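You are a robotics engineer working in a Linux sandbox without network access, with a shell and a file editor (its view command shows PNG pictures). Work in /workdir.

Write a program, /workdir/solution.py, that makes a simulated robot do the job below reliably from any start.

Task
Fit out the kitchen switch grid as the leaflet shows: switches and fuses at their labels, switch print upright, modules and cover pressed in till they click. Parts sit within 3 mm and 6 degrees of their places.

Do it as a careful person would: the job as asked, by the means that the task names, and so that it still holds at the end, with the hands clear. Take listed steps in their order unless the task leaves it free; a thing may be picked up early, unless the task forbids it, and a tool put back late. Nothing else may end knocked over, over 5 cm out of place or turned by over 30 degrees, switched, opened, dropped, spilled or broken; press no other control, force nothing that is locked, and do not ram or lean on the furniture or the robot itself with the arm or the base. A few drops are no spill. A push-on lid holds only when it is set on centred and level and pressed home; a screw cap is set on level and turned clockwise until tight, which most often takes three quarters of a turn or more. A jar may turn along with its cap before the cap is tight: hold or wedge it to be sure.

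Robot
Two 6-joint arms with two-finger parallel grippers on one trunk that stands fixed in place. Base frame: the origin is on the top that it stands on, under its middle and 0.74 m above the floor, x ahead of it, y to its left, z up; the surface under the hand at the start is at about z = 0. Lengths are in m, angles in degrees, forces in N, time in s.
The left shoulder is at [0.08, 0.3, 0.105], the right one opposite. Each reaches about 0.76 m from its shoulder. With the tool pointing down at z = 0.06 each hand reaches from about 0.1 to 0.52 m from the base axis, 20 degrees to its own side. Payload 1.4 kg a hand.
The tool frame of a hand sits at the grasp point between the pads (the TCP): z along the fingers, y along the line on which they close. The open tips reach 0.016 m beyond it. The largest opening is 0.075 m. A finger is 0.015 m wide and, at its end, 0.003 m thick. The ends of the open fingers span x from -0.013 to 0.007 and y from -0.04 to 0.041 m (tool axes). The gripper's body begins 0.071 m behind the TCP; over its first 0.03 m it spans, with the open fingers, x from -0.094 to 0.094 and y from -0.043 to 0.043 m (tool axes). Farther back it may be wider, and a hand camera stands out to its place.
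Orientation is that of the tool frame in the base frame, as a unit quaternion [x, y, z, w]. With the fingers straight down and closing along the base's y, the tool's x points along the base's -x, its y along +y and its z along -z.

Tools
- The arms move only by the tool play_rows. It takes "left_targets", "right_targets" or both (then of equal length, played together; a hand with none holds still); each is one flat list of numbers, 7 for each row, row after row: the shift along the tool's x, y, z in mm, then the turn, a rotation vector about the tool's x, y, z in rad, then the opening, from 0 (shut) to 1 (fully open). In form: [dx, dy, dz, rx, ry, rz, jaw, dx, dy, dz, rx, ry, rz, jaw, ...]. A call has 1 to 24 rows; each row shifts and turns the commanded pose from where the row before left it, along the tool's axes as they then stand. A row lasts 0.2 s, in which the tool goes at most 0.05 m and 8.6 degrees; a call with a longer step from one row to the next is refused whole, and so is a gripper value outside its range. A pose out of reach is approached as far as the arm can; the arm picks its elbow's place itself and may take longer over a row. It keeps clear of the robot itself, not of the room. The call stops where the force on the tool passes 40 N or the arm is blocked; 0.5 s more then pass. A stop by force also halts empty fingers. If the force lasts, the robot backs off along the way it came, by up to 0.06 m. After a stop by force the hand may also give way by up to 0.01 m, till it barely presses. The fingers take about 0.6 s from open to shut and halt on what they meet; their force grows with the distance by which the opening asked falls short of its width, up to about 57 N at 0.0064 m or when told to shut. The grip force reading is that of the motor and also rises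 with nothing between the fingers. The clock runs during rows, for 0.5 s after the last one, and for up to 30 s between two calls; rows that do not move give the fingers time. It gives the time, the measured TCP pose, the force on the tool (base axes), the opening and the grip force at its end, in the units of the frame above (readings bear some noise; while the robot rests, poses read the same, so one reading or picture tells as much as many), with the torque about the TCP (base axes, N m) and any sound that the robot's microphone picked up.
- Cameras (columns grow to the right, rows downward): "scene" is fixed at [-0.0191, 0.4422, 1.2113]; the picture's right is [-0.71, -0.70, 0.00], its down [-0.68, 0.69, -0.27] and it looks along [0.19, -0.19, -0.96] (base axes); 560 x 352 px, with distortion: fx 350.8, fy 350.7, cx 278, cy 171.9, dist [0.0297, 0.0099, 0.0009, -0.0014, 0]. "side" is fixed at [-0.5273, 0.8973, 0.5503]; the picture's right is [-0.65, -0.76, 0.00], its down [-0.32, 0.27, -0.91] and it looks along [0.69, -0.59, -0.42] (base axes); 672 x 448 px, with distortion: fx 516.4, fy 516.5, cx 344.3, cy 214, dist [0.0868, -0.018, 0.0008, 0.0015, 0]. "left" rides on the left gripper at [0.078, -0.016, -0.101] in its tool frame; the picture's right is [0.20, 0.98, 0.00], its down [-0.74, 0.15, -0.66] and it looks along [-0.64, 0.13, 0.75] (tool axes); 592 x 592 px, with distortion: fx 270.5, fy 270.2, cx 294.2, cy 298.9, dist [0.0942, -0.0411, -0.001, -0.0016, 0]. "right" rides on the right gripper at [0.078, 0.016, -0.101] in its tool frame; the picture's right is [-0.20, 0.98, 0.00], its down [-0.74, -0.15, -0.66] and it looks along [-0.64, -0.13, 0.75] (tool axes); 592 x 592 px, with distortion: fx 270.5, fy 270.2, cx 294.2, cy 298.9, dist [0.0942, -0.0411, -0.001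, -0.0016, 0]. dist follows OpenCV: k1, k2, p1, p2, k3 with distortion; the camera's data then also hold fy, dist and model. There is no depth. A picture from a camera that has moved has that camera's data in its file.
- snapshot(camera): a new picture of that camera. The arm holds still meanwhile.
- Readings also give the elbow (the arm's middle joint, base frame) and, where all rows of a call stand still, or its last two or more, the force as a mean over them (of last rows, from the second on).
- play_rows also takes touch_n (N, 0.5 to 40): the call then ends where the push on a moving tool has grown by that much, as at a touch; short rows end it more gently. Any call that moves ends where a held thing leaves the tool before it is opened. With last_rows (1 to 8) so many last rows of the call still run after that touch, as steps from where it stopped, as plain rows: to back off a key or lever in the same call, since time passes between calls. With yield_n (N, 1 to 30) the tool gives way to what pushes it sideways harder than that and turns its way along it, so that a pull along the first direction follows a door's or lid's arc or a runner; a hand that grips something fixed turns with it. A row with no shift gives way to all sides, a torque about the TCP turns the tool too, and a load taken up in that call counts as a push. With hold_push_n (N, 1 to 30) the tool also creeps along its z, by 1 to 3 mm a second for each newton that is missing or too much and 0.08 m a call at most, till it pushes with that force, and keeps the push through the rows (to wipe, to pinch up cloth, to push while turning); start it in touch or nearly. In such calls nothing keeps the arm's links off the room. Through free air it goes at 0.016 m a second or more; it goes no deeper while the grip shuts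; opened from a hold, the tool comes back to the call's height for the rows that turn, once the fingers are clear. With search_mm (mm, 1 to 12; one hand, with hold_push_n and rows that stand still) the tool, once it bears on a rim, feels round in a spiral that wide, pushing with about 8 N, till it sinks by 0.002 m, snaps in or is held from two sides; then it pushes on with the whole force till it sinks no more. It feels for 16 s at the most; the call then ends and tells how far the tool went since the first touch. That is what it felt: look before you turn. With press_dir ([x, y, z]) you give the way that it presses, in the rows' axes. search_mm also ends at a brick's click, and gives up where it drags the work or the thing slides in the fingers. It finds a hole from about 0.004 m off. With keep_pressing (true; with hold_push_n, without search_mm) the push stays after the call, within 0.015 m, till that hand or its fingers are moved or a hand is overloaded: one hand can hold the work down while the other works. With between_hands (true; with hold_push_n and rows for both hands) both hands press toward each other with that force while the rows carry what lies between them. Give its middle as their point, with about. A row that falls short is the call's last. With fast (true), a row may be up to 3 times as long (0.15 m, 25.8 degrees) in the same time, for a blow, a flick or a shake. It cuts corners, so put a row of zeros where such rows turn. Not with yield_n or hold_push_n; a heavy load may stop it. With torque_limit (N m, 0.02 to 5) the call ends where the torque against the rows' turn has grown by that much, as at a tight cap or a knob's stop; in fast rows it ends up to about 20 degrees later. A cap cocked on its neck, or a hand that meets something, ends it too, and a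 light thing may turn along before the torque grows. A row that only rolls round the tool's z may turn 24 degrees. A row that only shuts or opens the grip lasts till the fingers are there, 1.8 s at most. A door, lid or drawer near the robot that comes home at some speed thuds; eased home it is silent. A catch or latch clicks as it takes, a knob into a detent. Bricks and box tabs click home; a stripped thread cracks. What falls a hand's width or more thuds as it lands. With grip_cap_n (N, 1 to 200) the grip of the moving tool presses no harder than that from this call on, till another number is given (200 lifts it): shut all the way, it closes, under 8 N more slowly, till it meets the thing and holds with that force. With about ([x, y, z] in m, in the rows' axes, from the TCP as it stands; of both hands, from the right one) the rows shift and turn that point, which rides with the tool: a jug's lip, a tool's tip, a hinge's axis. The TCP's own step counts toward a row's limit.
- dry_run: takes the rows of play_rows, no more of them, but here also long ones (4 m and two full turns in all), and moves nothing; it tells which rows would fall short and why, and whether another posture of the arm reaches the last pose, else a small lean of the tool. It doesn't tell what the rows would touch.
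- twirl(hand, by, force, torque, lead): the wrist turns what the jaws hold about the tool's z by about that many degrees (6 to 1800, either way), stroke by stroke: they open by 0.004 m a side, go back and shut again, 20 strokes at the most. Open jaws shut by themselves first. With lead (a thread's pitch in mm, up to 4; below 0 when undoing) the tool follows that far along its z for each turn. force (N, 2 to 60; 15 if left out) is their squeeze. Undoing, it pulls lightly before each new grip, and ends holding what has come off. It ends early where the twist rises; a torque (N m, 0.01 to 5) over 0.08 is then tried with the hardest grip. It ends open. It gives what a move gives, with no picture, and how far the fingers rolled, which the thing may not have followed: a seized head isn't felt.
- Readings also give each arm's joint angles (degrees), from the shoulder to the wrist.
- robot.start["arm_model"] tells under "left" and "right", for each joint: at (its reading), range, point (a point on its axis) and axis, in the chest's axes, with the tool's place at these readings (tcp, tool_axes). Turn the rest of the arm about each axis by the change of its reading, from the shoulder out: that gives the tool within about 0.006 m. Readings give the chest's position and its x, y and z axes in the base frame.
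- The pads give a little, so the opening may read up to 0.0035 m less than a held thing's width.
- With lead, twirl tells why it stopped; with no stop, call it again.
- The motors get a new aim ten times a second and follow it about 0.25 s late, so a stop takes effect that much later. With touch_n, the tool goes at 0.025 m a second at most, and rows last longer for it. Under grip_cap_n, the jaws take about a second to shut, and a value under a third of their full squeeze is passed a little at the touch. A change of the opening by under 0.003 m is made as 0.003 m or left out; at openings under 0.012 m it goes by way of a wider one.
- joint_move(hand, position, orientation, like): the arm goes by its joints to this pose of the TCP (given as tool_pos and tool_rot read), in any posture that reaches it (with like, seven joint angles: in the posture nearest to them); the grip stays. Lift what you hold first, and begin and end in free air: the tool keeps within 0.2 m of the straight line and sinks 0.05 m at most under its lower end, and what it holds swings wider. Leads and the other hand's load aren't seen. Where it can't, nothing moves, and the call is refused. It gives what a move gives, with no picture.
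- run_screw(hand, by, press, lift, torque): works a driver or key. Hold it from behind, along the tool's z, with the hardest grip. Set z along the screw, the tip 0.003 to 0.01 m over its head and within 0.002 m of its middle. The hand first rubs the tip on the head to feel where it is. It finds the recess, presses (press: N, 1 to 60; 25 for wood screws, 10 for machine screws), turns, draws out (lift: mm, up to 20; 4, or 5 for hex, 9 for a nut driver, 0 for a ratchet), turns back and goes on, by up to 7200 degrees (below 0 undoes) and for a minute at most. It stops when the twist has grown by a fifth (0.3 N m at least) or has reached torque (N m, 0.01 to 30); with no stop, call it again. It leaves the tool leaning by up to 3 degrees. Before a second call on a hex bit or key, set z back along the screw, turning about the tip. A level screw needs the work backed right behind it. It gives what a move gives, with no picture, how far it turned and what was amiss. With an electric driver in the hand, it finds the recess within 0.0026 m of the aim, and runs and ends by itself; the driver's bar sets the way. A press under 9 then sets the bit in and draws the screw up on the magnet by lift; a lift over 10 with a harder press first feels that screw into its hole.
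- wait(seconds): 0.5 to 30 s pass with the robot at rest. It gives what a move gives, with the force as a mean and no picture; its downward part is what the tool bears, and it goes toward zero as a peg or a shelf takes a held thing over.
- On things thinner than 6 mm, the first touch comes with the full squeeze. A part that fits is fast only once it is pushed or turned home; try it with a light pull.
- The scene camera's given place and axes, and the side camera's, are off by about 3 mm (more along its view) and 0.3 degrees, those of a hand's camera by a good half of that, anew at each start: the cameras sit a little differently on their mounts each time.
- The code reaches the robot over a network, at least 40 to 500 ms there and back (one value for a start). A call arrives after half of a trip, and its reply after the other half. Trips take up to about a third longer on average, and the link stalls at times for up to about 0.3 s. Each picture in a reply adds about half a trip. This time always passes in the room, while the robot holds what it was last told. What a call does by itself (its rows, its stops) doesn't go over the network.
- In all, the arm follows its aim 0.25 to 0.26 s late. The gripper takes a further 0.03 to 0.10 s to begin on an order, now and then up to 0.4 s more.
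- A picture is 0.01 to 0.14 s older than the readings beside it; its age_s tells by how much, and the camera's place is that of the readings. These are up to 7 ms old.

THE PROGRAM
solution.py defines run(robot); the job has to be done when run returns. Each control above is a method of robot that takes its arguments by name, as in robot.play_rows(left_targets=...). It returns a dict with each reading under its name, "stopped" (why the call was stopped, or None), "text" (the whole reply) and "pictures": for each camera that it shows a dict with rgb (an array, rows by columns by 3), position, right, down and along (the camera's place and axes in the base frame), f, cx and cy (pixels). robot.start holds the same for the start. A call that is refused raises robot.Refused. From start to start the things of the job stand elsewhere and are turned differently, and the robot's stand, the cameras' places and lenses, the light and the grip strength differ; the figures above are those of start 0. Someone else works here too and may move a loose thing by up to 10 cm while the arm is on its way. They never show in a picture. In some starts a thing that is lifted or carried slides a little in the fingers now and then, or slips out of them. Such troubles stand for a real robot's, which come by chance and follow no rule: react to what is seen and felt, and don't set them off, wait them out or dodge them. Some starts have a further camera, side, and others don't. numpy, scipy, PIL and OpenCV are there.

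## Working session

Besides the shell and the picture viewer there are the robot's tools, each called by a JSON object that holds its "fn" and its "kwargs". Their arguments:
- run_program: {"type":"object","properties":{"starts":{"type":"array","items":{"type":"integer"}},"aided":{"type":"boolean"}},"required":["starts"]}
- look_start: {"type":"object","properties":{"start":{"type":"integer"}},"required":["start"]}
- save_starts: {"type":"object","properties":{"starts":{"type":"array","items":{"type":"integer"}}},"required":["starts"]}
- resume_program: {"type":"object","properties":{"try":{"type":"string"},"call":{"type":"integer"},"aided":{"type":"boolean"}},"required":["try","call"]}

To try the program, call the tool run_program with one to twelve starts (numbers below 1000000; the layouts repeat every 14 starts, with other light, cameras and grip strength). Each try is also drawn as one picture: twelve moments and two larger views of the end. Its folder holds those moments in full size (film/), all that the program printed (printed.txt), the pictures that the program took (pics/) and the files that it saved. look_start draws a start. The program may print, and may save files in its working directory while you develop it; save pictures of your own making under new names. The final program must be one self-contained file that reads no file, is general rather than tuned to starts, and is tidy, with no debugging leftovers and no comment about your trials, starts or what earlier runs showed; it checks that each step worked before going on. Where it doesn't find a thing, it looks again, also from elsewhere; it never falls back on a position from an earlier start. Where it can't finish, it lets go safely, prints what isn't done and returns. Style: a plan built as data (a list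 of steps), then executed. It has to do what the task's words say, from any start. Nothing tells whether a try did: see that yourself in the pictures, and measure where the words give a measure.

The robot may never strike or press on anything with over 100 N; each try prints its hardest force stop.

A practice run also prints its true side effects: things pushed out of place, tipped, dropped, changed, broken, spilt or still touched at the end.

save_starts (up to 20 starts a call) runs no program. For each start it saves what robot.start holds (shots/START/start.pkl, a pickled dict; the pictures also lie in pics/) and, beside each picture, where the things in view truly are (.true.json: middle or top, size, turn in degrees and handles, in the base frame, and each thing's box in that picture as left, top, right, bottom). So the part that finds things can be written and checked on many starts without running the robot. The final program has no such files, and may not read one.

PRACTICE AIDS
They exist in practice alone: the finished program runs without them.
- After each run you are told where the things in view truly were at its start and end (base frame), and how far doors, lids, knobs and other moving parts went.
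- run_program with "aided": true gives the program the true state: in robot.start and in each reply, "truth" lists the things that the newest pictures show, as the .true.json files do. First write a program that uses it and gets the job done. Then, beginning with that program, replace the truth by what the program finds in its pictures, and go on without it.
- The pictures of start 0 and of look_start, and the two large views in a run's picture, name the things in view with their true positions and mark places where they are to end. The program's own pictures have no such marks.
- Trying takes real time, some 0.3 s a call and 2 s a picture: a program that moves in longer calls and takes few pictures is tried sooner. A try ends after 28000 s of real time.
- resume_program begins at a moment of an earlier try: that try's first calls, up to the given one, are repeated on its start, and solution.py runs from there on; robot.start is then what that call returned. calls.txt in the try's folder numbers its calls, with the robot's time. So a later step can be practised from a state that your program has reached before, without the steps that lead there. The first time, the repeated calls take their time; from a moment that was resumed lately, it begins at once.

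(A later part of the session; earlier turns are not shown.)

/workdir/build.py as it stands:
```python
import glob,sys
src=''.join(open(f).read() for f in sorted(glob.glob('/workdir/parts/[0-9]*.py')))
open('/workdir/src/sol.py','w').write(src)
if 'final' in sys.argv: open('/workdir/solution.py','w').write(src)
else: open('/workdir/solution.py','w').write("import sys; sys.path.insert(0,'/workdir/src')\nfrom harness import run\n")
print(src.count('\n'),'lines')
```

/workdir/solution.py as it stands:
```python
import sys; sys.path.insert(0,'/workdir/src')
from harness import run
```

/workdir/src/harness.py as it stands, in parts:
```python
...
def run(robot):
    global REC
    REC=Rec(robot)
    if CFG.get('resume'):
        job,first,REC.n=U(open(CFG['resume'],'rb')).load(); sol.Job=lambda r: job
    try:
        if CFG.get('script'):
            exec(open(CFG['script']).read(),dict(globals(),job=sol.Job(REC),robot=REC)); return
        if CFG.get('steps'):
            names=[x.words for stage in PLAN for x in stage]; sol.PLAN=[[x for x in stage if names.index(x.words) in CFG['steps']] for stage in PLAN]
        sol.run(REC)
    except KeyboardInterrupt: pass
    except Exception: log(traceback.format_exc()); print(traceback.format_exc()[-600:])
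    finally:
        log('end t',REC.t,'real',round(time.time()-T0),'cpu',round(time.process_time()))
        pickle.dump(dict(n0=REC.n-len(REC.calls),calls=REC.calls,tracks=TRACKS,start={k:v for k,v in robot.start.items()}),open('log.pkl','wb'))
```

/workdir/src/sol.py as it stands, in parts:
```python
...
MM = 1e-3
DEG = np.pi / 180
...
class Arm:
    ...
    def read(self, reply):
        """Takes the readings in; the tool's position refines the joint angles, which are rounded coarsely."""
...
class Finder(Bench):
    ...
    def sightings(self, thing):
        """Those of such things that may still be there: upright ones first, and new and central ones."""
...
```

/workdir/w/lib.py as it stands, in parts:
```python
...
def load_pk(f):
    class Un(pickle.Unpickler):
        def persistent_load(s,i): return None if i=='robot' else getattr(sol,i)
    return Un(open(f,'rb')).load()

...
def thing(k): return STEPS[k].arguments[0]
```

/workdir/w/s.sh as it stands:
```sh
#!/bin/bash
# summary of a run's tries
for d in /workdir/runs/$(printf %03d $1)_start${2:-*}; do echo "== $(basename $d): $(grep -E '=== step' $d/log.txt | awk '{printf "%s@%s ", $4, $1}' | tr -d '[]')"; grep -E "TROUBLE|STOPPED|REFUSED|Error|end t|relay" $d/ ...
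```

```bash
cd /workdir; python3 - <<'E'
s=open('src/harness.py').read()
s=s.replace("sol.Job=lambda r: job","Job.__init__=lambda s,r: s.__dict__.update(job.__dict__)")
open('src/harness.py','w').write(s)
E
cd w; cat > t55.py <<'E'
from lib import *
import time,sys
KIND={'oven':1,'hob':2,'hood':3,'microwave':4,'fridge':5,'washer':6,'fuse':7,'thirteen':13,'three':14,'five':17}
def load(st):
    old,data=load_pk(f'/workdir/runs/021_start{st}/drops.pkl')
    old.upset=True; old.losses={}; old.misses=Counter(); old.load=None; old.leads={}
    for a in old.arms: a.calibrated=True
    return old,data
if __name__=='__main__':
  for st in [int(a) for a in sys.argv[1:]]:
    job,data=load(st)
    for k,place,n,views,truth in data:
        if k>18: continue
        th=thing(k)
        T=[t for t in truth if KIND.get(t['name'].split()[0])is not None and thing(KIND[t['name'].split()[0]]).name==th.name]
        print('==',st,k,th.name,'place',place[:2],[(np.round(t['centre'],3).tolist(),t['tilt']) for t in T])
        for v in views:
            v.sightings={}; v.spent=[]; v.spin=0; job.views=[v]; t0=time.time()
            S=list(job.sightings(th)); out=[]
            for s in S:
                d=[s.place-np.array(t['centre']) for t in T]; i=int(np.argmin([np.linalg.norm(x[:2]) for x in d])) if d else None
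                out.append(f"{'SURE' if s.sure else 'weak'} tilt {np.arccos(s.W[2,2].clip(-1,1))/DEG:.0f} "+(f"true {T[i]['tilt']} d {(d[i]/MM).round(0)}" if d and np.linalg.norm(d[i][:2])<0.02 else f'at {s.place.round(3)} ??'))
            print('  ',v.n,f'{time.time()-t0:.1f}s',' | '.join(out),flush=True)
E
(python3 t55.py 5 > o5.txt 2>&1 &  python3 t55.py 8 > o8.txt 2>&1; wait); cat o5.txt o8.txt | cut -c1-260
```

```text
== 5 1 oven switch place [0.27 0.54] [([0.227, 0.466, 0.012], 84)]
   35 1.0s SURE tilt 84 true 84 d [-3. -1. -1.]
   37 1.2s SURE tilt 84 true 84 d [-3. -0.  1.]
   40 1.3s SURE tilt 84 true 84 d [-3. -2. -2.]
== 5 13 13 A fuse carrier place [ 0.23 -0.11] [([0.169, -0.147, 0.023], 0), ([0.221, -0.1, 0.025], 81), ([0.126, -0.13, 0.023], 0)]
   57 4.6s SURE tilt 0 true 0 d [ 3. -1. -1.] | SURE tilt 0 true 0 d [ 4. -2. -2.] | SURE tilt 81 true 81 d [ 4. -1. -3.] | SURE tilt 0 true 0 d [ 3. -0. -1.] | SURE tilt 0 true 0 d [6. 2. 7.]
   59 4.4s SURE tilt 0 true 0 d [ 4. -0.  1.] | SURE tilt 81 true 81 d [ 4.  0. -2.] | SURE tilt 0 true 0 d [3. 1. 3.]
   62 4.3s SURE tilt 0 true 0 d [ 3. -0. -1.] | SURE tilt 81 true 81 d [ 2. -0. -3.] | weak tilt 0 at [ 0.26 -0.1   0.02] ?? | weak tilt 180 at [ 0.23 -0.15  0.04] ?? | weak tilt 180 at [ 0.23 -0.17  0.01] ?? | SURE tilt 0 true 0 d [3. 1. 0.]
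== 5 7 fuse module place [ 0.25 -0.  ] [([0.156, 0.123, 0.017], 0), ([0.07, 0.092, 0.017], 0), ([0.13, 0.006, 0.017], 0)]
   78 4.8s SURE tilt 0 at [0.21 0.07 0.02] ?? | SURE tilt 0 true 0 d [ 2. -0.  1.] | SURE tilt 0 at [0.26 0.12 0.02] ?? | SURE tilt 84 at [ 0.18 -0.03  0.01] ?? | SURE tilt 0 at [0.21 0.07 0.02] ?? | SURE tilt 0 true 0 d [ 2. -0.  1.]
   80 4.4s SURE tilt 0 at [0.21 0.07 0.02] ?? | SURE tilt 0 at [0.27 0.12 0.02] ?? | SURE tilt 0 true 0 d [0. 1. 0.] | SURE tilt 84 at [ 0.18 -0.03  0.01] ?? | SURE tilt 0 at [0.21 0.07 0.02] ??
   83 5.1s SURE tilt 0 at [0.21 0.07 0.02] ?? | SURE tilt 0 true 0 d [-0. -1. -2.] | SURE tilt 0 true 0 d [-1.  0.  0.] | SURE tilt 84 at [ 0.18 -0.03  0.01] ?? | SURE tilt 0 at [0.21 0.07 0.02] ?? | SURE tilt 0 true 0 d [-1. -1. -2.]
== 5 2 hob switch place [0.13 0.48] [([0.147, 0.55, 0.012], 84)]
   106 6.1s SURE tilt 0 true 84 d [-8. -8.  7.] | SURE tilt 84 true 84 d [-2. -1. -2.]
   108 3.3s SURE tilt 84 true 84 d [-4. -1. -0.]
   111 2.3s SURE tilt 84 true 84 d [-3. -2. -1.]
== 5 14 3 A fuse carrier place [ 0.15 -0.08] [([0.147, -0.076, 0.023], 0), ([0.212, -0.163, 0.023], 0)]
   129 2.7s SURE tilt 0 true 0 d [ 2. -1. -0.] | SURE tilt 0 true 0 d [ 3. -1. -1.] | SURE tilt 0 true 0 d [ 2. -0.  1.] | SURE tilt 0 true 0 d [ 5. -4. -4.]
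   131 2.5s SURE tilt 0 true 0 d [ 3. -0. -1.] | SURE tilt 0 true 0 d [ 3.  0. -1.] | SURE tilt 0 true 0 d [ 3. -0. -1.] | SURE tilt 0 true 0 d [ 4. -1. -2.]
   134 2.1s SURE tilt 0 true 0 d [ 2. -1. -1.] | SURE tilt 0 true 0 d [ 3. -0. -1.] | SURE tilt 0 true 0 d [ 2. -1. -2.] | SURE tilt 0 true 0 d [ 3. -1. -1.]
== 5 8 fuse module place [ 0.13 -0.  ] [([0.156, 0.123, 0.017], 0), ([0.07, 0.092, 0.017], 0), ([0.054, -0.069, 0.022], 77)]
   151 5.1s SURE tilt 0 at [0.21 0.07 0.02] ?? | SURE tilt 84 at [ 0.18 -0.03  0.01] ?? | SURE tilt 0 at [0.21 0.07 0.02] ?? | SURE tilt 78 true 77 d [ 3. -3. -4.]
   153 5.5s SURE tilt 0 at [0.21 0.07 0.02] ?? | SURE tilt 0 true 0 d [ 1.  3. -1.] | SURE tilt 0 at [0.27 0.12 0.02] ?? | SURE tilt 84 at [ 0.18 -0.03  0.01] ?? | SURE tilt 78 true 77 d [ 3. -0.  0.] | SURE tilt 0 at [0.21 0.07 0.01] ?? | SURE tilt 0 true 0 d
   156 5.2s SURE tilt 84 at [ 0.18 -0.03  0.01] ??
== 5 17 5 A fuse carrier place [ 0.19 -0.1 ] [([0.239, 0.034, 0.015], 0)]
   176 2.5s 
   178 1.8s SURE tilt 0 true 0 d [ 2.  1. -1.] | SURE tilt 0 true 0 d [ 2.  1. -1.]
   181 5.5s weak tilt 0 at [ 0.07 -0.06  0.03] ??
== 5 9 fuse module place [0.21 0.07] [([0.15, 0.135, 0.017], 0), ([0.07, 0.092, 0.017], 0), ([0.054, -0.069, 0.022], 77)]
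   198 5.3s SURE tilt 0 at [0.27 0.12 0.02] ?? | SURE tilt 84 at [0.18 0.11 0.01] ?? | SURE tilt 0 at [0.27 0.12 0.02] ??
   200 5.2s SURE tilt 0 at [0.27 0.12 0.02] ?? | SURE tilt 0 true 0 d [ 0. -1.  1.] | SURE tilt 84 at [0.18 0.11 0.01] ?? | SURE tilt 0 at [0.26 0.12 0.02] ?? | SURE tilt 0 true 0 d [ 0. -1.  1.] | SURE tilt 84 at [ 0.18 -0.03  0.01] ??
   203 5.0s SURE tilt 0 at [0.26 0.12 0.02] ?? | SURE tilt 0 true 0 d [-1. -2. -0.] | SURE tilt 84 at [0.18 0.11 0.01] ?? | SURE tilt 0 at [0.26 0.12 0.02] ?? | SURE tilt 84 at [ 0.18 -0.03  0.01] ?? | SURE tilt 0 true 0 d [-2. -2. -1.]
== 5 15 3 A fuse carrier place [ 0.15 -0.08] [([0.188, -0.071, 0.025], 81), ([0.212, -0.163, 0.023], 0)]
   220 2.9s SURE tilt 0 true 0 d [ 3.  0. -1.] | SURE tilt 81 true 81 d [ 4. -1. -2.] | SURE tilt 0 true 0 d [ 5. -3. -4.]
   222 2.7s SURE tilt 0 true 0 d [ 3.  0. -1.] | SURE tilt 81 true 81 d [ 3.  0. -1.] | SURE tilt 0 true 0 d [ 4. -0. -2.]
   225 2.4s SURE tilt 0 true 0 d [ 3.  0. -1.] | SURE tilt 81 true 81 d [3. 0. 0.] | SURE tilt 0 true 0 d [ 3. -0. -2.]
== 5 10 fuse module place [0.06 0.1 ] [([0.15, 0.135, 0.017], 0), ([-0.025, 0.128, 0.012], 84), ([0.054, -0.069, 0.022], 77)]
   292 5.6s SURE tilt 0 true 0 d [ 1. -1.  1.] | SURE tilt 0 at [0.27 0.12 0.02] ?? | SURE tilt 84 true 84 d [-1. -3. -2.] | SURE tilt 0 true 0 d [ 1. -1.  1.] | SURE tilt 84 at [0.18 0.11 0.01] ?? | SURE tilt 84 at [ 0.18 -0.02  0.01] ?? | SURE tilt 0 at [0.2
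   294 5.5s SURE tilt 0 true 0 d [ 2. -1. -1.] | SURE tilt 84 true 84 d [ 0. -2. -2.] | SURE tilt 0 true 0 d [ 2. -1. -1.]
   297 6.3s SURE tilt 84 true 84 d [-1. -2. -2.] | SURE tilt 84 at [0.18 0.11 0.01] ??
== 8 1 oven switch place [0.31 0.05] [([0.19, 0.126, 0.012], 84)]
   33 1.3s SURE tilt 84 true 84 d [ 2.  2. -2.]
   35 1.1s 
   38 0.2s 
== 8 13 13 A fuse carrier place [ 0.25 -0.67] [([0.242, -0.663, 0.027], 25), ([0.286, -0.605, 0.023], 0), ([0.196, -0.666, 0.023], 0)]
   56 4.3s SURE tilt 0 true 25 d [  6.   4. -12.] | SURE tilt 0 true 0 d [ 6. -2. -9.] | SURE tilt 0 true 0 d [ 4. -0. -3.] | weak tilt 0 true 25 d [  6.   1. -11.] | SURE tilt 0 true 0 d [6. 3. 5.] | weak tilt 0 true 0 d [ 5. -6.  5.] | weak tilt 0 true 0 d [
   58 4.7s SURE tilt 0 true 25 d [ 3.  6. -4.] | SURE tilt 0 true 0 d [ 4. -1. -2.] | SURE tilt 0 true 0 d [ 2. -2. -2.] | weak tilt 0 true 25 d [ 1.  6. -0.] | SURE tilt 0 true 0 d [ 4. -1. -3.] | weak tilt 0 true 0 d [ 5. -1. -5.]
   61 4.0s SURE tilt 0 true 25 d [  3.   3. -12.] | SURE tilt 0 true 0 d [ 3. -2. -8.] | SURE tilt 0 true 0 d [ 5. -1. -8.] | SURE tilt 0 true 25 d [  3.   3. -12.] | weak tilt 81 true 0 d [ -3.  -3. -27.]
== 8 7 fuse module place [ 0.27 -0.53] [([0.144, -0.388, 0.017], 0), ([0.124, -0.461, 0.017], 0), ([0.185, -0.537, 0.017], 0)]
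   77 4.8s SURE tilt 0 true 0 d [ 3. -1. -2.] | SURE tilt 78 at [ 0.23 -0.54  0.02] ??
   79 4.9s SURE tilt 0 true 0 d [ 4. -1. -2.] | SURE tilt 0 at [ 0.19 -0.46  0.02] ?? | SURE tilt 0 at [ 0.27 -0.36  0.01] ?? | SURE tilt 78 at [ 0.23 -0.55  0.02] ?? | SURE tilt 0 at [ 0.19 -0.46  0.02] ??
   82 4.8s SURE tilt 0 at [ 0.19 -0.46  0.01] ?? | SURE tilt 0 true 0 d [ 5.  0. -1.] | SURE tilt 78 at [ 0.23 -0.54  0.02] ?? | SURE tilt 0 at [ 0.19 -0.46  0.01] ??
== 8 2 hob switch place [ 0.16 -0.05] [([0.1, -0.128, 0.012], 84)]
   102 5.7s 
   104 3.3s 
   107 2.2s SURE tilt 84 true 84 d [ 3. -1. -1.]
== 8 14 3 A fuse carrier place [ 0.2  -0.61] [([0.096, -0.612, 0.007], 81), ([0.288, -0.663, 0.023], 0)]
   130 2.9s SURE tilt 81 true 81 d [ 3.  0. -5.]
   132 2.5s SURE tilt 0 true 0 d [ 7. -2. -8.] | SURE tilt 0 true 0 d [ 6. -2. -8.]
   135 2.6s SURE tilt 0 true 0 d [ 3.  1. -2.] | SURE tilt 0 true 0 d [ 4.  0. -4.]
== 8 8 fuse module place [ 0.2  -0.54] [([0.144, -0.388, 0.017], 0), ([0.124, -0.461, 0.017], 0), ([0.195, -0.555, 0.012], 84)]
   152 4.8s SURE tilt 0 at [ 0.19 -0.46  0.01] ?? | SURE tilt 84 true 84 d [ 3.  0. -2.] | SURE tilt 78 at [ 0.24 -0.55  0.02] ?? | SURE tilt 0 at [ 0.19 -0.46  0.01] ??
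   154 5.1s SURE tilt 0 at [ 0.19 -0.46  0.01] ?? | SURE tilt 0 true 0 d [ 3. -1. -1.] | SURE tilt 0 true 0 d [ 3. -1. -1.] | SURE tilt 0 at [ 0.27 -0.36  0.01] ?? | SURE tilt 84 true 84 d [ 3. -1. -1.] | SURE tilt 78 at [ 0.24 -0.55  0.02] ?? | SURE tilt 0 at
   157 4.9s SURE tilt 0 at [ 0.19 -0.46  0.02] ?? | SURE tilt 0 true 0 d [ 3. -0. -2.] | SURE tilt 0 true 0 d [ 2. -1. -2.] | SURE tilt 84 true 84 d [ 3. -1. -4.] | SURE tilt 78 at [ 0.24 -0.54  0.02] ?? | SURE tilt 0 at [ 0.19 -0.46  0.02] ?? | SURE tilt 0 tr
== 8 17 5 A fuse carrier place [ 0.25 -0.61] [([0.24, -0.606, 0.023], 0)]
   180 3.5s SURE tilt 0 true 0 d [ 3.  2. -2.] | SURE tilt 0 true 0 d [ 4. -2. -9.]
   182 3.9s SURE tilt 0 true 0 d [ 3. -1. -1.] | SURE tilt 0 true 0 d [ 4. -1. -3.]
   185 4.6s SURE tilt 0 true 0 d [ 3. -1. -9.] | SURE tilt 0 true 0 d [ 3. -1. -9.] | weak tilt 0 at [ 0.21 -0.56  0.02] ?? | SURE tilt 81 at [ 0.18 -0.46  0.02] ??
== 8 9 fuse module place [ 0.19 -0.46] [([0.144, -0.388, 0.017], 0), ([0.124, -0.461, 0.017], 0), ([0.195, -0.555, 0.012], 84)]
   203 4.8s SURE tilt 0 true 0 d [ 3. -1. -1.] | SURE tilt 0 true 0 d [ 3. -2.  0.] | SURE tilt 0 at [ 0.27 -0.36  0.02] ?? | SURE tilt 0 at [ 0.27 -0.36  0.02] ?? | SURE tilt 84 at [ 0.19 -0.41  0.01] ?? | SURE tilt 0 true 0 d [ 3. -1. -1.] | SURE tilt 0 true
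   205 4.9s SURE tilt 0 true 0 d [ 3. -1.  0.] | SURE tilt 0 true 0 d [ 2. -2.  0.] | SURE tilt 84 at [ 0.18 -0.42  0.01] ?? | SURE tilt 0 true 0 d [ 3. -1.  0.] | SURE tilt 0 true 0 d [ 2. -2.  0.] | SURE tilt 84 true 84 d [ 2. -1. -0.] | SURE tilt 78 at [ 0.
   208 4.8s SURE tilt 0 true 0 d [ 3. -1. -1.] | SURE tilt 84 at [ 0.18 -0.41  0.01] ?? | SURE tilt 0 true 0 d [ 2. -1. -1.] | SURE tilt 78 at [ 0.24 -0.54  0.02] ??
== 8 15 3 A fuse carrier place [ 0.29 -0.66] [([0.096, -0.612, 0.007], 81), ([0.309, -0.767, 0.007], 81)]
   224 2.0s SURE tilt 81 true 81 d [ 1.  5. -1.]
   226 1.5s SURE tilt 81 true 81 d [ 4. -1. -7.]
   229 3.2s SURE tilt 0 at [ 0.14 -0.6   0.01] ?? | SURE tilt 81 true 81 d [ 4.  1. -5.] | weak tilt 0 at [ 0.13 -0.6   0.03] ??
== 8 5 fridge switch place [0.16 0.12] [([0.019, 0.083, 0.012], 84)]
   248 1.2s 
   250 1.3s SURE tilt 84 true 84 d [ 2.  1. -1.]
   253 0.2s 
== 8 10 fuse module place [ 0.13 -0.48] [([0.144, -0.388, 0.017], 0), ([0.224, -0.488, 0.012], 84), ([0.195, -0.555, 0.012], 84)]
   270 5.1s SURE tilt 0 true 0 d [ 2. -2.  1.] | SURE tilt 84 at [ 0.18 -0.41  0.01] ?? | SURE tilt 0 true 0 d [ 2. -2.  1.] | SURE tilt 84 true 84 d [ 3. -2. -3.] | SURE tilt 84 true 84 d [ 2. -0. -1.]
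   272 5.1s SURE tilt 0 true 0 d [ 3. -2.  0.] | SURE tilt 84 at [ 0.18 -0.42  0.01] ?? | SURE tilt 0 true 0 d [ 3. -2.  0.] | SURE tilt 84 true 84 d [ 5. -2. -4.]
   275 4.7s SURE tilt 84 at [ 0.18 -0.42  0.01] ?? | SURE tilt 84 true 84 d [ 2. -2. -3.] | SURE tilt 84 true 84 d [ 2. -1. -2.] | SURE tilt 78 at [ 0.24 -0.55  0.02] ??
== 8 16 13 A fuse carrier place [ 0.21 -0.67] [([0.242, -0.663, 0.027], 25), ([0.286, -0.605, 0.023], 0), ([0.434, -0.866, -0.733], 81)]
   290 4.5s SURE tilt 0 true 25 d [ 3.  6. -4.] | SURE tilt 0 true 0 d [ 5. -0. -7.] | weak tilt 0 true 25 d [-2. 10. 10.]
   292 4.5s SURE tilt 0 true 25 d [ 1.  6. -4.] | weak tilt 0 true 25 d [ 3.  2. -5.]
   295 3.6s SURE tilt 0 true 25 d [ 5.  6. -2.] | weak tilt 0 true 25 d [5. 7. 2.] | weak tilt 180 at [ 0.19 -0.61  0.01] ?? | weak tilt 0 at [ 0.13 -0.61  0.04] ??
== 8 18 13 A fuse carrier place [ 0.28 -0.73] [([0.273, -0.711, 0.007], 81), ([0.286, -0.605, 0.023], 0), ([0.434, -0.866, -0.733], 81)]
   313 1.9s SURE tilt 81 true 81 d [ 5. -0. -8.]
   315 2.0s SURE tilt 0 true 0 d [ 5.  1. -7.] | SURE tilt 81 true 81 d [ 4.  1. -7.] | SURE tilt 0 true 0 d [ 5.  0. -6.]
   318 1.4s 
```

```bash
cd /workdir; echo '{"until":4}' > cfg.json; python build.py
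```

```text
1986 lines
```

{"fn": "run_program", "kwargs": {"starts": [20,26]}}

```text
start 20: the program ran to its end; ended at 169 s after 115 calls; force stops 0; side effects: none; picture: runs/022_start20/film.png
truly, at the start (base frame, m): thirteen amp fuse carrier middle [0.201, -0.642, 0.023], turned -175.0 degrees; three amp fuse carrier middle [0.15, -0.589, 0.023], turned -175.0 degrees; three amp fuse carrier middle [0.246, -0.638, 0.023], turned -175.0 degrees; thirteen amp fuse carrier middle [0.241, -0.58, 0.023], turned -175.0 degrees; five amp fuse carrier middle [0.195, -0.584, 0.023], turned -175.0 degrees; thirteen amp fuse carrier middle [0.155, -0.646, 0.023], turned -175.0 degrees; locking frame middle [0.425, 0.053, 0.018], turned -87.0 degrees; oven switch module middle [0.302, 0.054, 0.019], turned -92.0 degrees; hob switch module middle [0.123, -0.085, 0.019], turned -114.0 degrees; hood switch module middle [0.258, 0.158, 0.019], turned -79.0 degrees; microwave switch module middle [0.19, 0.096, 0.019], turned -87.0 degrees; fridge switch module middle [0.121, 0.062, 0.019], turned -68.0 degrees; washer switch module middle [0.288, -0.008, 0.019], turned -120.0 degrees; fuse module middle [0.149, -0.356, 0.017], turned -111.0 degrees; fuse module middle [0.138, -0.434, 0.017], turned -96.0 degrees; fuse module middle [0.134, -0.492, 0.017], turned -99.0 degrees
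truly, at the end (base frame, m): thirteen amp fuse carrier middle [0.201, -0.642, 0.023], turned -175.0 degrees; three amp fuse carrier middle [0.15, -0.589, 0.023], turned -175.0 degrees; three amp fuse carrier middle [0.246, -0.638, 0.023], turned -175.0 degrees; thirteen amp fuse carrier middle [0.241, -0.58, 0.023], turned -175.0 degrees; five amp fuse carrier middle [0.195, -0.584, 0.023], turned -175.0 degrees; thirteen amp fuse carrier middle [0.155, -0.646, 0.023], turned -175.0 degrees; locking frame middle [0.425, 0.053, 0.018], turned -87.0 degrees; oven switch module middle [0.299, -0.135, 0.044], turned -90.0 degrees; hob switch module middle [0.299, -0.161, 0.043], turned -90.0 degrees; hood switch module middle [0.299, -0.187, 0.043], turned -90.0 degrees; microwave switch module middle [0.19, 0.096, 0.019], turned -87.0 degrees; fridge switch module middle [0.121, 0.062, 0.019], turned -68.0 degrees; washer switch module middle [0.288, -0.008, 0.019], turned -120.0 degrees; fuse module middle [0.149, -0.356, 0.017], turned -111.0 degrees; fuse module middle [0.138, -0.434, 0.017], turned -96.0 degrees; fuse module middle [0.134, -0.492, 0.017], turned -99.0 degrees

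start 26: the program ran to its end; ended at 210 s after 121 calls; force stops 0; side effects: none; picture: runs/022_start26/film.png
truly, at the start (base frame, m): thirteen amp fuse carrier middle [0.232, -0.156, 0.023], turned 176.0 degrees; three amp fuse carrier middle [0.19, -0.095, 0.023], turned 176.0 degrees; three amp fuse carrier middle [0.277, -0.16, 0.023], turned 176.0 degrees; thirteen amp fuse carrier middle [0.282, -0.102, 0.023], turned 176.0 degrees; five amp fuse carrier middle [0.236, -0.098, 0.023], turned 176.0 degrees; thirteen amp fuse carrier middle [0.186, -0.152, 0.023], turned 176.0 degrees; locking frame middle [0.476, 0.59, 0.018], turned -56.0 degrees; oven switch module middle [0.272, 0.554, 0.019], turned -59.0 degrees; hob switch module middle [0.172, 0.485, 0.019], turned -96.0 degrees; hood switch module middle [0.272, 0.631, 0.019], turned -84.0 degrees; microwave switch module middle [0.123, 0.54, 0.019], turned -97.0 degrees; fridge switch module middle [0.097, 0.434, 0.019], turned -114.0 degrees; washer switch module middle [0.246, 0.493, 0.019], turned -73.0 degrees; fuse module middle [0.127, 0.178, 0.017], turned -92.0 degrees; fuse module middle [0.138, 0.11, 0.017], turned -55.0 degrees; fuse module middle [0.124, 0.044, 0.017], turned -87.0 degrees
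truly, at the end (base frame, m): thirteen amp fuse carrier middle [0.232, -0.156, 0.023], turned 176.0 degrees; three amp fuse carrier middle [0.19, -0.095, 0.023], turned 176.0 degrees; three amp fuse carrier middle [0.277, -0.16, 0.023], turned 176.0 degrees; thirteen amp fuse carrier middle [0.282, -0.102, 0.023], turned 176.0 degrees; five amp fuse carrier middle [0.236, -0.098, 0.023], turned 176.0 degrees; thirteen amp fuse carrier middle [0.186, -0.152, 0.023], turned 176.0 degrees; locking frame middle [0.476, 0.59, 0.018], turned -56.0 degrees; oven switch module middle [0.299, 0.365, 0.043], turned -90.0 degrees; hob switch module middle [0.299, 0.339, 0.043], turned -90.0 degrees; hood switch module middle [0.299, 0.313, 0.043], turned -90.0 degrees; microwave switch module middle [0.123, 0.54, 0.019], turned -97.0 degrees; fridge switch module middle [0.097, 0.434, 0.019], turned -114.0 degrees; washer switch module middle [0.246, 0.493, 0.019], turned -73.0 degrees; fuse module middle [0.127, 0.178, 0.017], turned -92.0 degrees; fuse module middle [0.138, 0.11, 0.017], turned -55.0 degrees; fuse module middle [0.124, 0.044, 0.017], turned -87.0 degrees
```

```bash
cd /workdir; cat cfg.json; bash w/s.sh 22; sed -n '/=== step 2/,$p' runs/022_start20/log.txt | cut -c1-200 | head -90
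```

```text
{"until":4}
== 022_start20: 0@0 1@16 2@61 3@84 4@113 
[115] end t 169.3 real 239 cpu 20
== 022_start26: 0@0 1@16 2@62 3@86 4@119 
[121] end t 209.6 real 279 cpu 18
[61] === step 2 t 89.0 real 122 fit the hob switch
[61]   sighted 9 hob switch [124.64 -81.31  17.11] 0 0.5778
[63]   sighted 63 hob switch [126.48 -83.92  19.59] 0 0.5948
[63]   measure part 63 0.59 [-0.03 -0.   -0.02 -0.14  0.23 -0.14] ('at', array([126.41, -83.93,   0.02]), np.float64(-114.1))
[64] hob switch [ 0.13 -0.08  0.  ] -114.0617 ('right', np.float64(2.5618484218031883), 0) [-0. -0.  1.]
[66]   measure part 66 0.57 [-0.89  0.41 -0.31  0.05  0.29  0.11] ('at', array([126.91, -83.53,  -0.35]), np.float64(-113.9))
[66] pick 0.0022 0.3127
[70] opening 0.0329 [ 0.1 -1.1  1.9] [ 0.47 -0.   -0.11 -0.   -0.03 -0.  ]
[71] gauge 0.55 [-0.65 -0.13  0.39 -0.05 -0.43  0.09] 0.0329
[74] drift 0.2
[74]   measure grid 74 0.74 [ 0.66  0.33 -0.05 -0.06 -0.18  0.01] 
[74] miss [-0.21  0.17 17.56  0.19  0.02 -0.27]
[77] drift 0.0
[77]   measure grid 77 0.74 [ 0.52  0.08 -0.07 -0.02 -0.14 -0.01] 
[77] miss [ 0.44 -0.46 -0.02 -0.23 -0.21 -0.01]
[78]     [-1.55  0.66 11.69 -0.04  0.43 -0.07] [0.6 0.3 4.2] 1
[79]     [-1.52  0.73  5.42  0.19  0.6  -0.06] [0.4 1.3 4.9] 1
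[80]     press 10 [ 301.82 -160.57   68.42] [ 0.9  0.  12.2] 0
[81]     press 15 [ 301.58 -160.8    64.51] [ 0.1  0.7 16.3] 1
[82]     [-0.83  0.12 -0.89 -0.05  0.38 -0.08] [-0.5  0.   0.7] 1
[84] errors [ 0.14 -0.34  0.31 -1.3   0.41  4.9   0.    0.07  0.04  0.15  0.28  0.    1.45  4.74 -1.05 -0.35 -1.05  0.   -0.52 -0.53 -0.81  0.01  0.1  -0.04] grid [ 267.68 -197.21   44.96] -90.0
[84] === step 3 t 122.6 real 172 fit the hood switch
[84]   sighted 19 hood switch [260.54 162.46  18.16] 0 0.484
[86]   sighted 86 hood switch [260.87 161.39  18.47] 0 0.4235
[86]   measure part 86 0.41 [-0.24  0.18 -0.39  0.08  0.4  -0.01] ('at', array([260.92, 161.22,  -1.51]), np.float64(-78.6))
[86] hood switch [ 0.26  0.16 -0.  ] -78.5847 ('right', np.float64(4.926950202741224), 20) [-0. -0.  1.]
[88]   measure part 88 0.53 [-1.01 -1.25  1.22  0.01  0.32 -0.49] ('at', array([259.89, 161.7 ,  -0.95]), np.float64(-79.2))
[88] pick 0.0062 1.1684
[93] opening 0.0332 [-1.6 -3.4  0.3] [ 0.11  0.   -0.61 -0.    0.04  0.  ]
[94] gauge 0.51 [-0.65 -0.19  0.42 -0.21 -0.36  0.24] 0.0332
[97] drift 0.2828
[97]   measure grid 97 0.74 [-1.18 -0.49  0.07  0.05  0.1   0.03] 
[97] miss [ 1.47  1.07 17.96  0.03 -0.17  0.25]
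[106] drift 0.4472
[106]   measure grid 106 0.72 [-0.12 -0.33 -0.04 -0.    0.05  0.08] 
[106] miss [ 0.21 -0.29 -0.13 -0.06 -0.05 -0.05]
[107]     [-1.83  0.79 12.03  0.29  0.57  0.  ] [ 1.3 -0.7  5.1] 2
[108]     [-1.94  1.23  5.59  0.53  0.66  0.  ] [-0.2 -1.2  5.6] 2
[109]     press 10 [ 302.54 -188.71   69.14] [-0.5 -1.3 15.7] 0
[110]     press 15 [ 302.5  -189.19   65.39] [-0.6 -0.2 18.4] 1
[111]     [-1.77  1.18 -1.25 -0.14  0.33 -0.07] [ 0.2 -0.7  3.4] 1
[113] errors [ 0.12 -0.21  0.23 -1.24  0.35  4.83  0.    0.08  0.03  0.27  0.48  0.    1.63  5.16 -1.58 -0.26 -1.16  0.   -0.29 -0.58 -1.38  0.01  0.15 -0.04] grid [ 267.83 -196.89   45.28] -90.0
[113] === step 4 t 162.7 real 233 fit the microwave switch
[115] end t 169.3 real 239 cpu 20
```

```bash
cd /workdir; echo '{"drop":[1,3,5,8,13,17,19]}' > cfg.json; python build.py
```

```text
1986 lines
```

{"fn": "run_program", "kwargs": {"starts": [20,26]}}

```text
start 20: the program ran to its end; ended at 2650 s after 1488 calls; force stops 1, the hardest at 40 N; side effects: none; picture: runs/023_start20/film.png
truly, at the start (base frame, m): thirteen amp fuse carrier middle [0.201, -0.642, 0.023], turned -175.0 degrees; three amp fuse carrier middle [0.15, -0.589, 0.023], turned -175.0 degrees; three amp fuse carrier middle [0.246, -0.638, 0.023], turned -175.0 degrees; thirteen amp fuse carrier middle [0.241, -0.58, 0.023], turned -175.0 degrees; five amp fuse carrier middle [0.195, -0.584, 0.023], turned -175.0 degrees; thirteen amp fuse carrier middle [0.155, -0.646, 0.023], turned -175.0 degrees; locking frame middle [0.425, 0.053, 0.018], turned -87.0 degrees; oven switch module middle [0.302, 0.054, 0.019], turned -92.0 degrees; hob switch module middle [0.123, -0.085, 0.019], turned -114.0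 degrees; hood switch module middle [0.258, 0.158, 0.019], turned -79.0 degrees; microwave switch module middle [0.19, 0.096, 0.019], turned -87.0 degrees; fridge switch module middle [0.121, 0.062, 0.019], turned -68.0 degrees; washer switch module middle [0.288, -0.008, 0.019], turned -120.0 degrees; fuse module middle [0.149, -0.356, 0.017], turned -111.0 degrees; fuse module middle [0.138, -0.434, 0.017], turned -96.0 degrees; fuse module middle [0.134, -0.492, 0.017], turned -99.0 degrees
truly, at the end (base frame, m): thirteen amp fuse carrier middle [0.231, -0.135, 0.053], turned -90.0 degrees; three amp fuse carrier middle [0.231, -0.161, 0.053], turned 89.0 degrees; three amp fuse carrier middle [0.231, -0.187, 0.053], turned -90.0 degrees; thirteen amp fuse carrier middle [0.231, -0.265, 0.053], turned 90.0 degrees; five amp fuse carrier middle [0.231, -0.239, 0.053], turned 90.0 degrees; thirteen amp fuse carrier middle [0.231, -0.213, 0.053], turned -91.0 degrees; locking frame middle [0.265, -0.201, 0.049], turned -90.0 degrees; oven switch module middle [0.299, -0.135, 0.043], turned -91.0 degrees; hob switch module middle [0.299, -0.161, 0.043], turned -90.0 degrees; hood switch module middle [0.299, -0.187, 0.043], turned -90.0 degrees; microwave switch module middle [0.299, -0.213, 0.044], turned -90.0 degrees; fridge switch module middle [0.299, -0.239, 0.043], turned -90.0 degrees; washer switch module middle [0.299, -0.265, 0.043], turned -89.0 degrees; fuse module middle [0.231, -0.135, 0.041], turned 90.0 degrees; fuse module middle [0.231, -0.239, 0.041], turned -91.0 degrees; fuse module middle [0.231, -0.213, 0.041], turned 89.0 degrees
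Could not yet fit the oven switch: dropped for practice
Could not yet fit the hood switch: dropped for practice
Could not yet fit the oven switch: the oven switch is not to be seen
/workdir/src/sol.py:487: RuntimeWarning: invalid value encountered in scalar divide
  return Fit(T, info, matched @ weights / weights.sum())
Could not yet fit the hood switch: the jaws did not close on the hood switch
Could not yet fit the fridge switch: dropped for practice
Could not yet fit the hob's fuse module: dropped for practice
Could not yet fit the hob's fuse module: stopped in row 1 (right hand): the force on the tool passed its limit at 40 N (the readings are from after the stop); the commanded pose is now the measured one
Could not yet fit the oven's 13 A fuse carrier: dropped for practice
Could not yet fit the hob's 3 A fuse carrier: the 3 A fuse carrier does not go in
Could not yet fit the hob's 3 A fuse carrier: the 3 A fuse carrier does not go in
Could not yet fit the fridge's 5 A fuse carrier: dropped for practice
Could not yet fit the washer's 13 A fuse carrier: there is no way to bring the 13 A fuse carrier within reach
Could not yet lay the locking frame on: dropped for practice
The grid is fitted out.

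start 26: the program ran to its end; ended at 2149 s after 813 calls; force stops 0; side effects: none; picture: runs/023_start26/film.png
truly, at the start (base frame, m): thirteen amp fuse carrier middle [0.232, -0.156, 0.023], turned 176.0 degrees; three amp fuse carrier middle [0.19, -0.095, 0.023], turned 176.0 degrees; three amp fuse carrier middle [0.277, -0.16, 0.023], turned 176.0 degrees; thirteen amp fuse carrier middle [0.282, -0.102, 0.023], turned 176.0 degrees; five amp fuse carrier middle [0.236, -0.098, 0.023], turned 176.0 degrees; thirteen amp fuse carrier middle [0.186, -0.152, 0.023], turned 176.0 degrees; locking frame middle [0.476, 0.59, 0.018], turned -56.0 degrees; oven switch module middle [0.272, 0.554, 0.019], turned -59.0 degrees; hob switch module middle [0.172, 0.485, 0.019], turned -96.0 degrees; hood switch module middle [0.272, 0.631, 0.019], turned -84.0 degrees; microwave switch module middle [0.123, 0.54, 0.019], turned -97.0 degrees; fridge switch module middle [0.097, 0.434, 0.019], turned -114.0 degrees; washer switch module middle [0.246, 0.493, 0.019], turned -73.0 degrees; fuse module middle [0.127, 0.178, 0.017], turned -92.0 degrees; fuse module middle [0.138, 0.11, 0.017], turned -55.0 degrees; fuse module middle [0.124, 0.044, 0.017], turned -87.0 degrees
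truly, at the end (base frame, m): thirteen amp fuse carrier middle [0.232, -0.156, 0.023], turned 176.0 degrees; three amp fuse carrier middle [0.19, -0.095, 0.023], turned 176.0 degrees; three amp fuse carrier middle [0.277, -0.16, 0.023], turned 176.0 degrees; thirteen amp fuse carrier middle [0.282, -0.102, 0.023], turned 176.0 degrees; five amp fuse carrier middle [0.236, -0.098, 0.023], turned 176.0 degrees; thirteen amp fuse carrier middle [0.186, -0.152, 0.023], turned 176.0 degrees; locking frame middle [0.453, 0.628, 0.014], turned -34.0 degrees; oven switch module middle [0.346, 0.477, 0.021], turned 45.0 degrees; hob switch module middle [0.299, 0.339, 0.043], turned -90.0 degrees; hood switch module middle [0.333, 0.714, 0.012], turned -169.0 degrees; microwave switch module middle [0.123, 0.54, 0.019], turned -97.0 degrees; fridge switch module middle [0.097, 0.434, 0.019], turned -114.0 degrees; washer switch module middle [0.249, 0.489, 0.019], turned -53.0 degrees; fuse module middle [0.127, 0.178, 0.017], turned -92.0 degrees; fuse module middle [0.138, 0.11, 0.017], turned -55.0 degrees; fuse module middle [0.124, 0.044, 0.017], turned -87.0 degrees
Could not yet fit the oven switch: dropped for practice
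Could not yet fit the hood switch: dropped for practice
Could not yet fit the oven switch: there is no way to bring the oven switch within reach
/workdir/src/sol.py:487: RuntimeWarning: invalid value encountered in scalar divide
  return Fit(T, info, matched @ weights / weights.sum())
Could not yet fit the hood switch: the hood switch is not to be seen
Could not yet fit the oven switch: there is no way to bring the oven switch within reach
Could not yet fit the hood switch: there is no way to bring the hood switch within reach
Could not yet fit the oven switch: the oven switch is not to be seen
Could not yet fit the hood switch: there is no way to bring the hood switch within reach
Could not yet fit the oven switch: the oven switch is not to be seen
Could not yet fit the hood switch: there is no way to bring the hood switch within reach
Could not yet fit the oven switch: the oven switch is not to be seen
Could not yet fit the hood switch: there is no way to bring the hood switch within reach
Could not yet fit the oven switch: the oven switch is no longer where it was
Could not yet fit the hood switch: there is no way to bring the hood switch within reach
Could not yet fit the oven switch: the oven switch is not to be seen
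Could not yet fit the hood switch: the jaws did not close on the hood switch
Not done: fit the oven switch; fit the hood switch; fit the microwave switch; fit the fridge switch; fit the washer switch; fit the oven's fuse module; fit the hob's fuse module; fit the hood's fuse module; fit the microwave's fuse module; fit the fridge's fuse module; fit the washer's fuse module; fit the oven's 13 A fuse carrier; fit the hob's 3 A fuse carrier; fit the hood's 3 A fuse carrier; fit the microwave's 13 A fuse carrier; fit the fridge's 5 A fuse carrier; fit the washer's 13 A fuse carrier; lay the locking frame on; press the cover on
```

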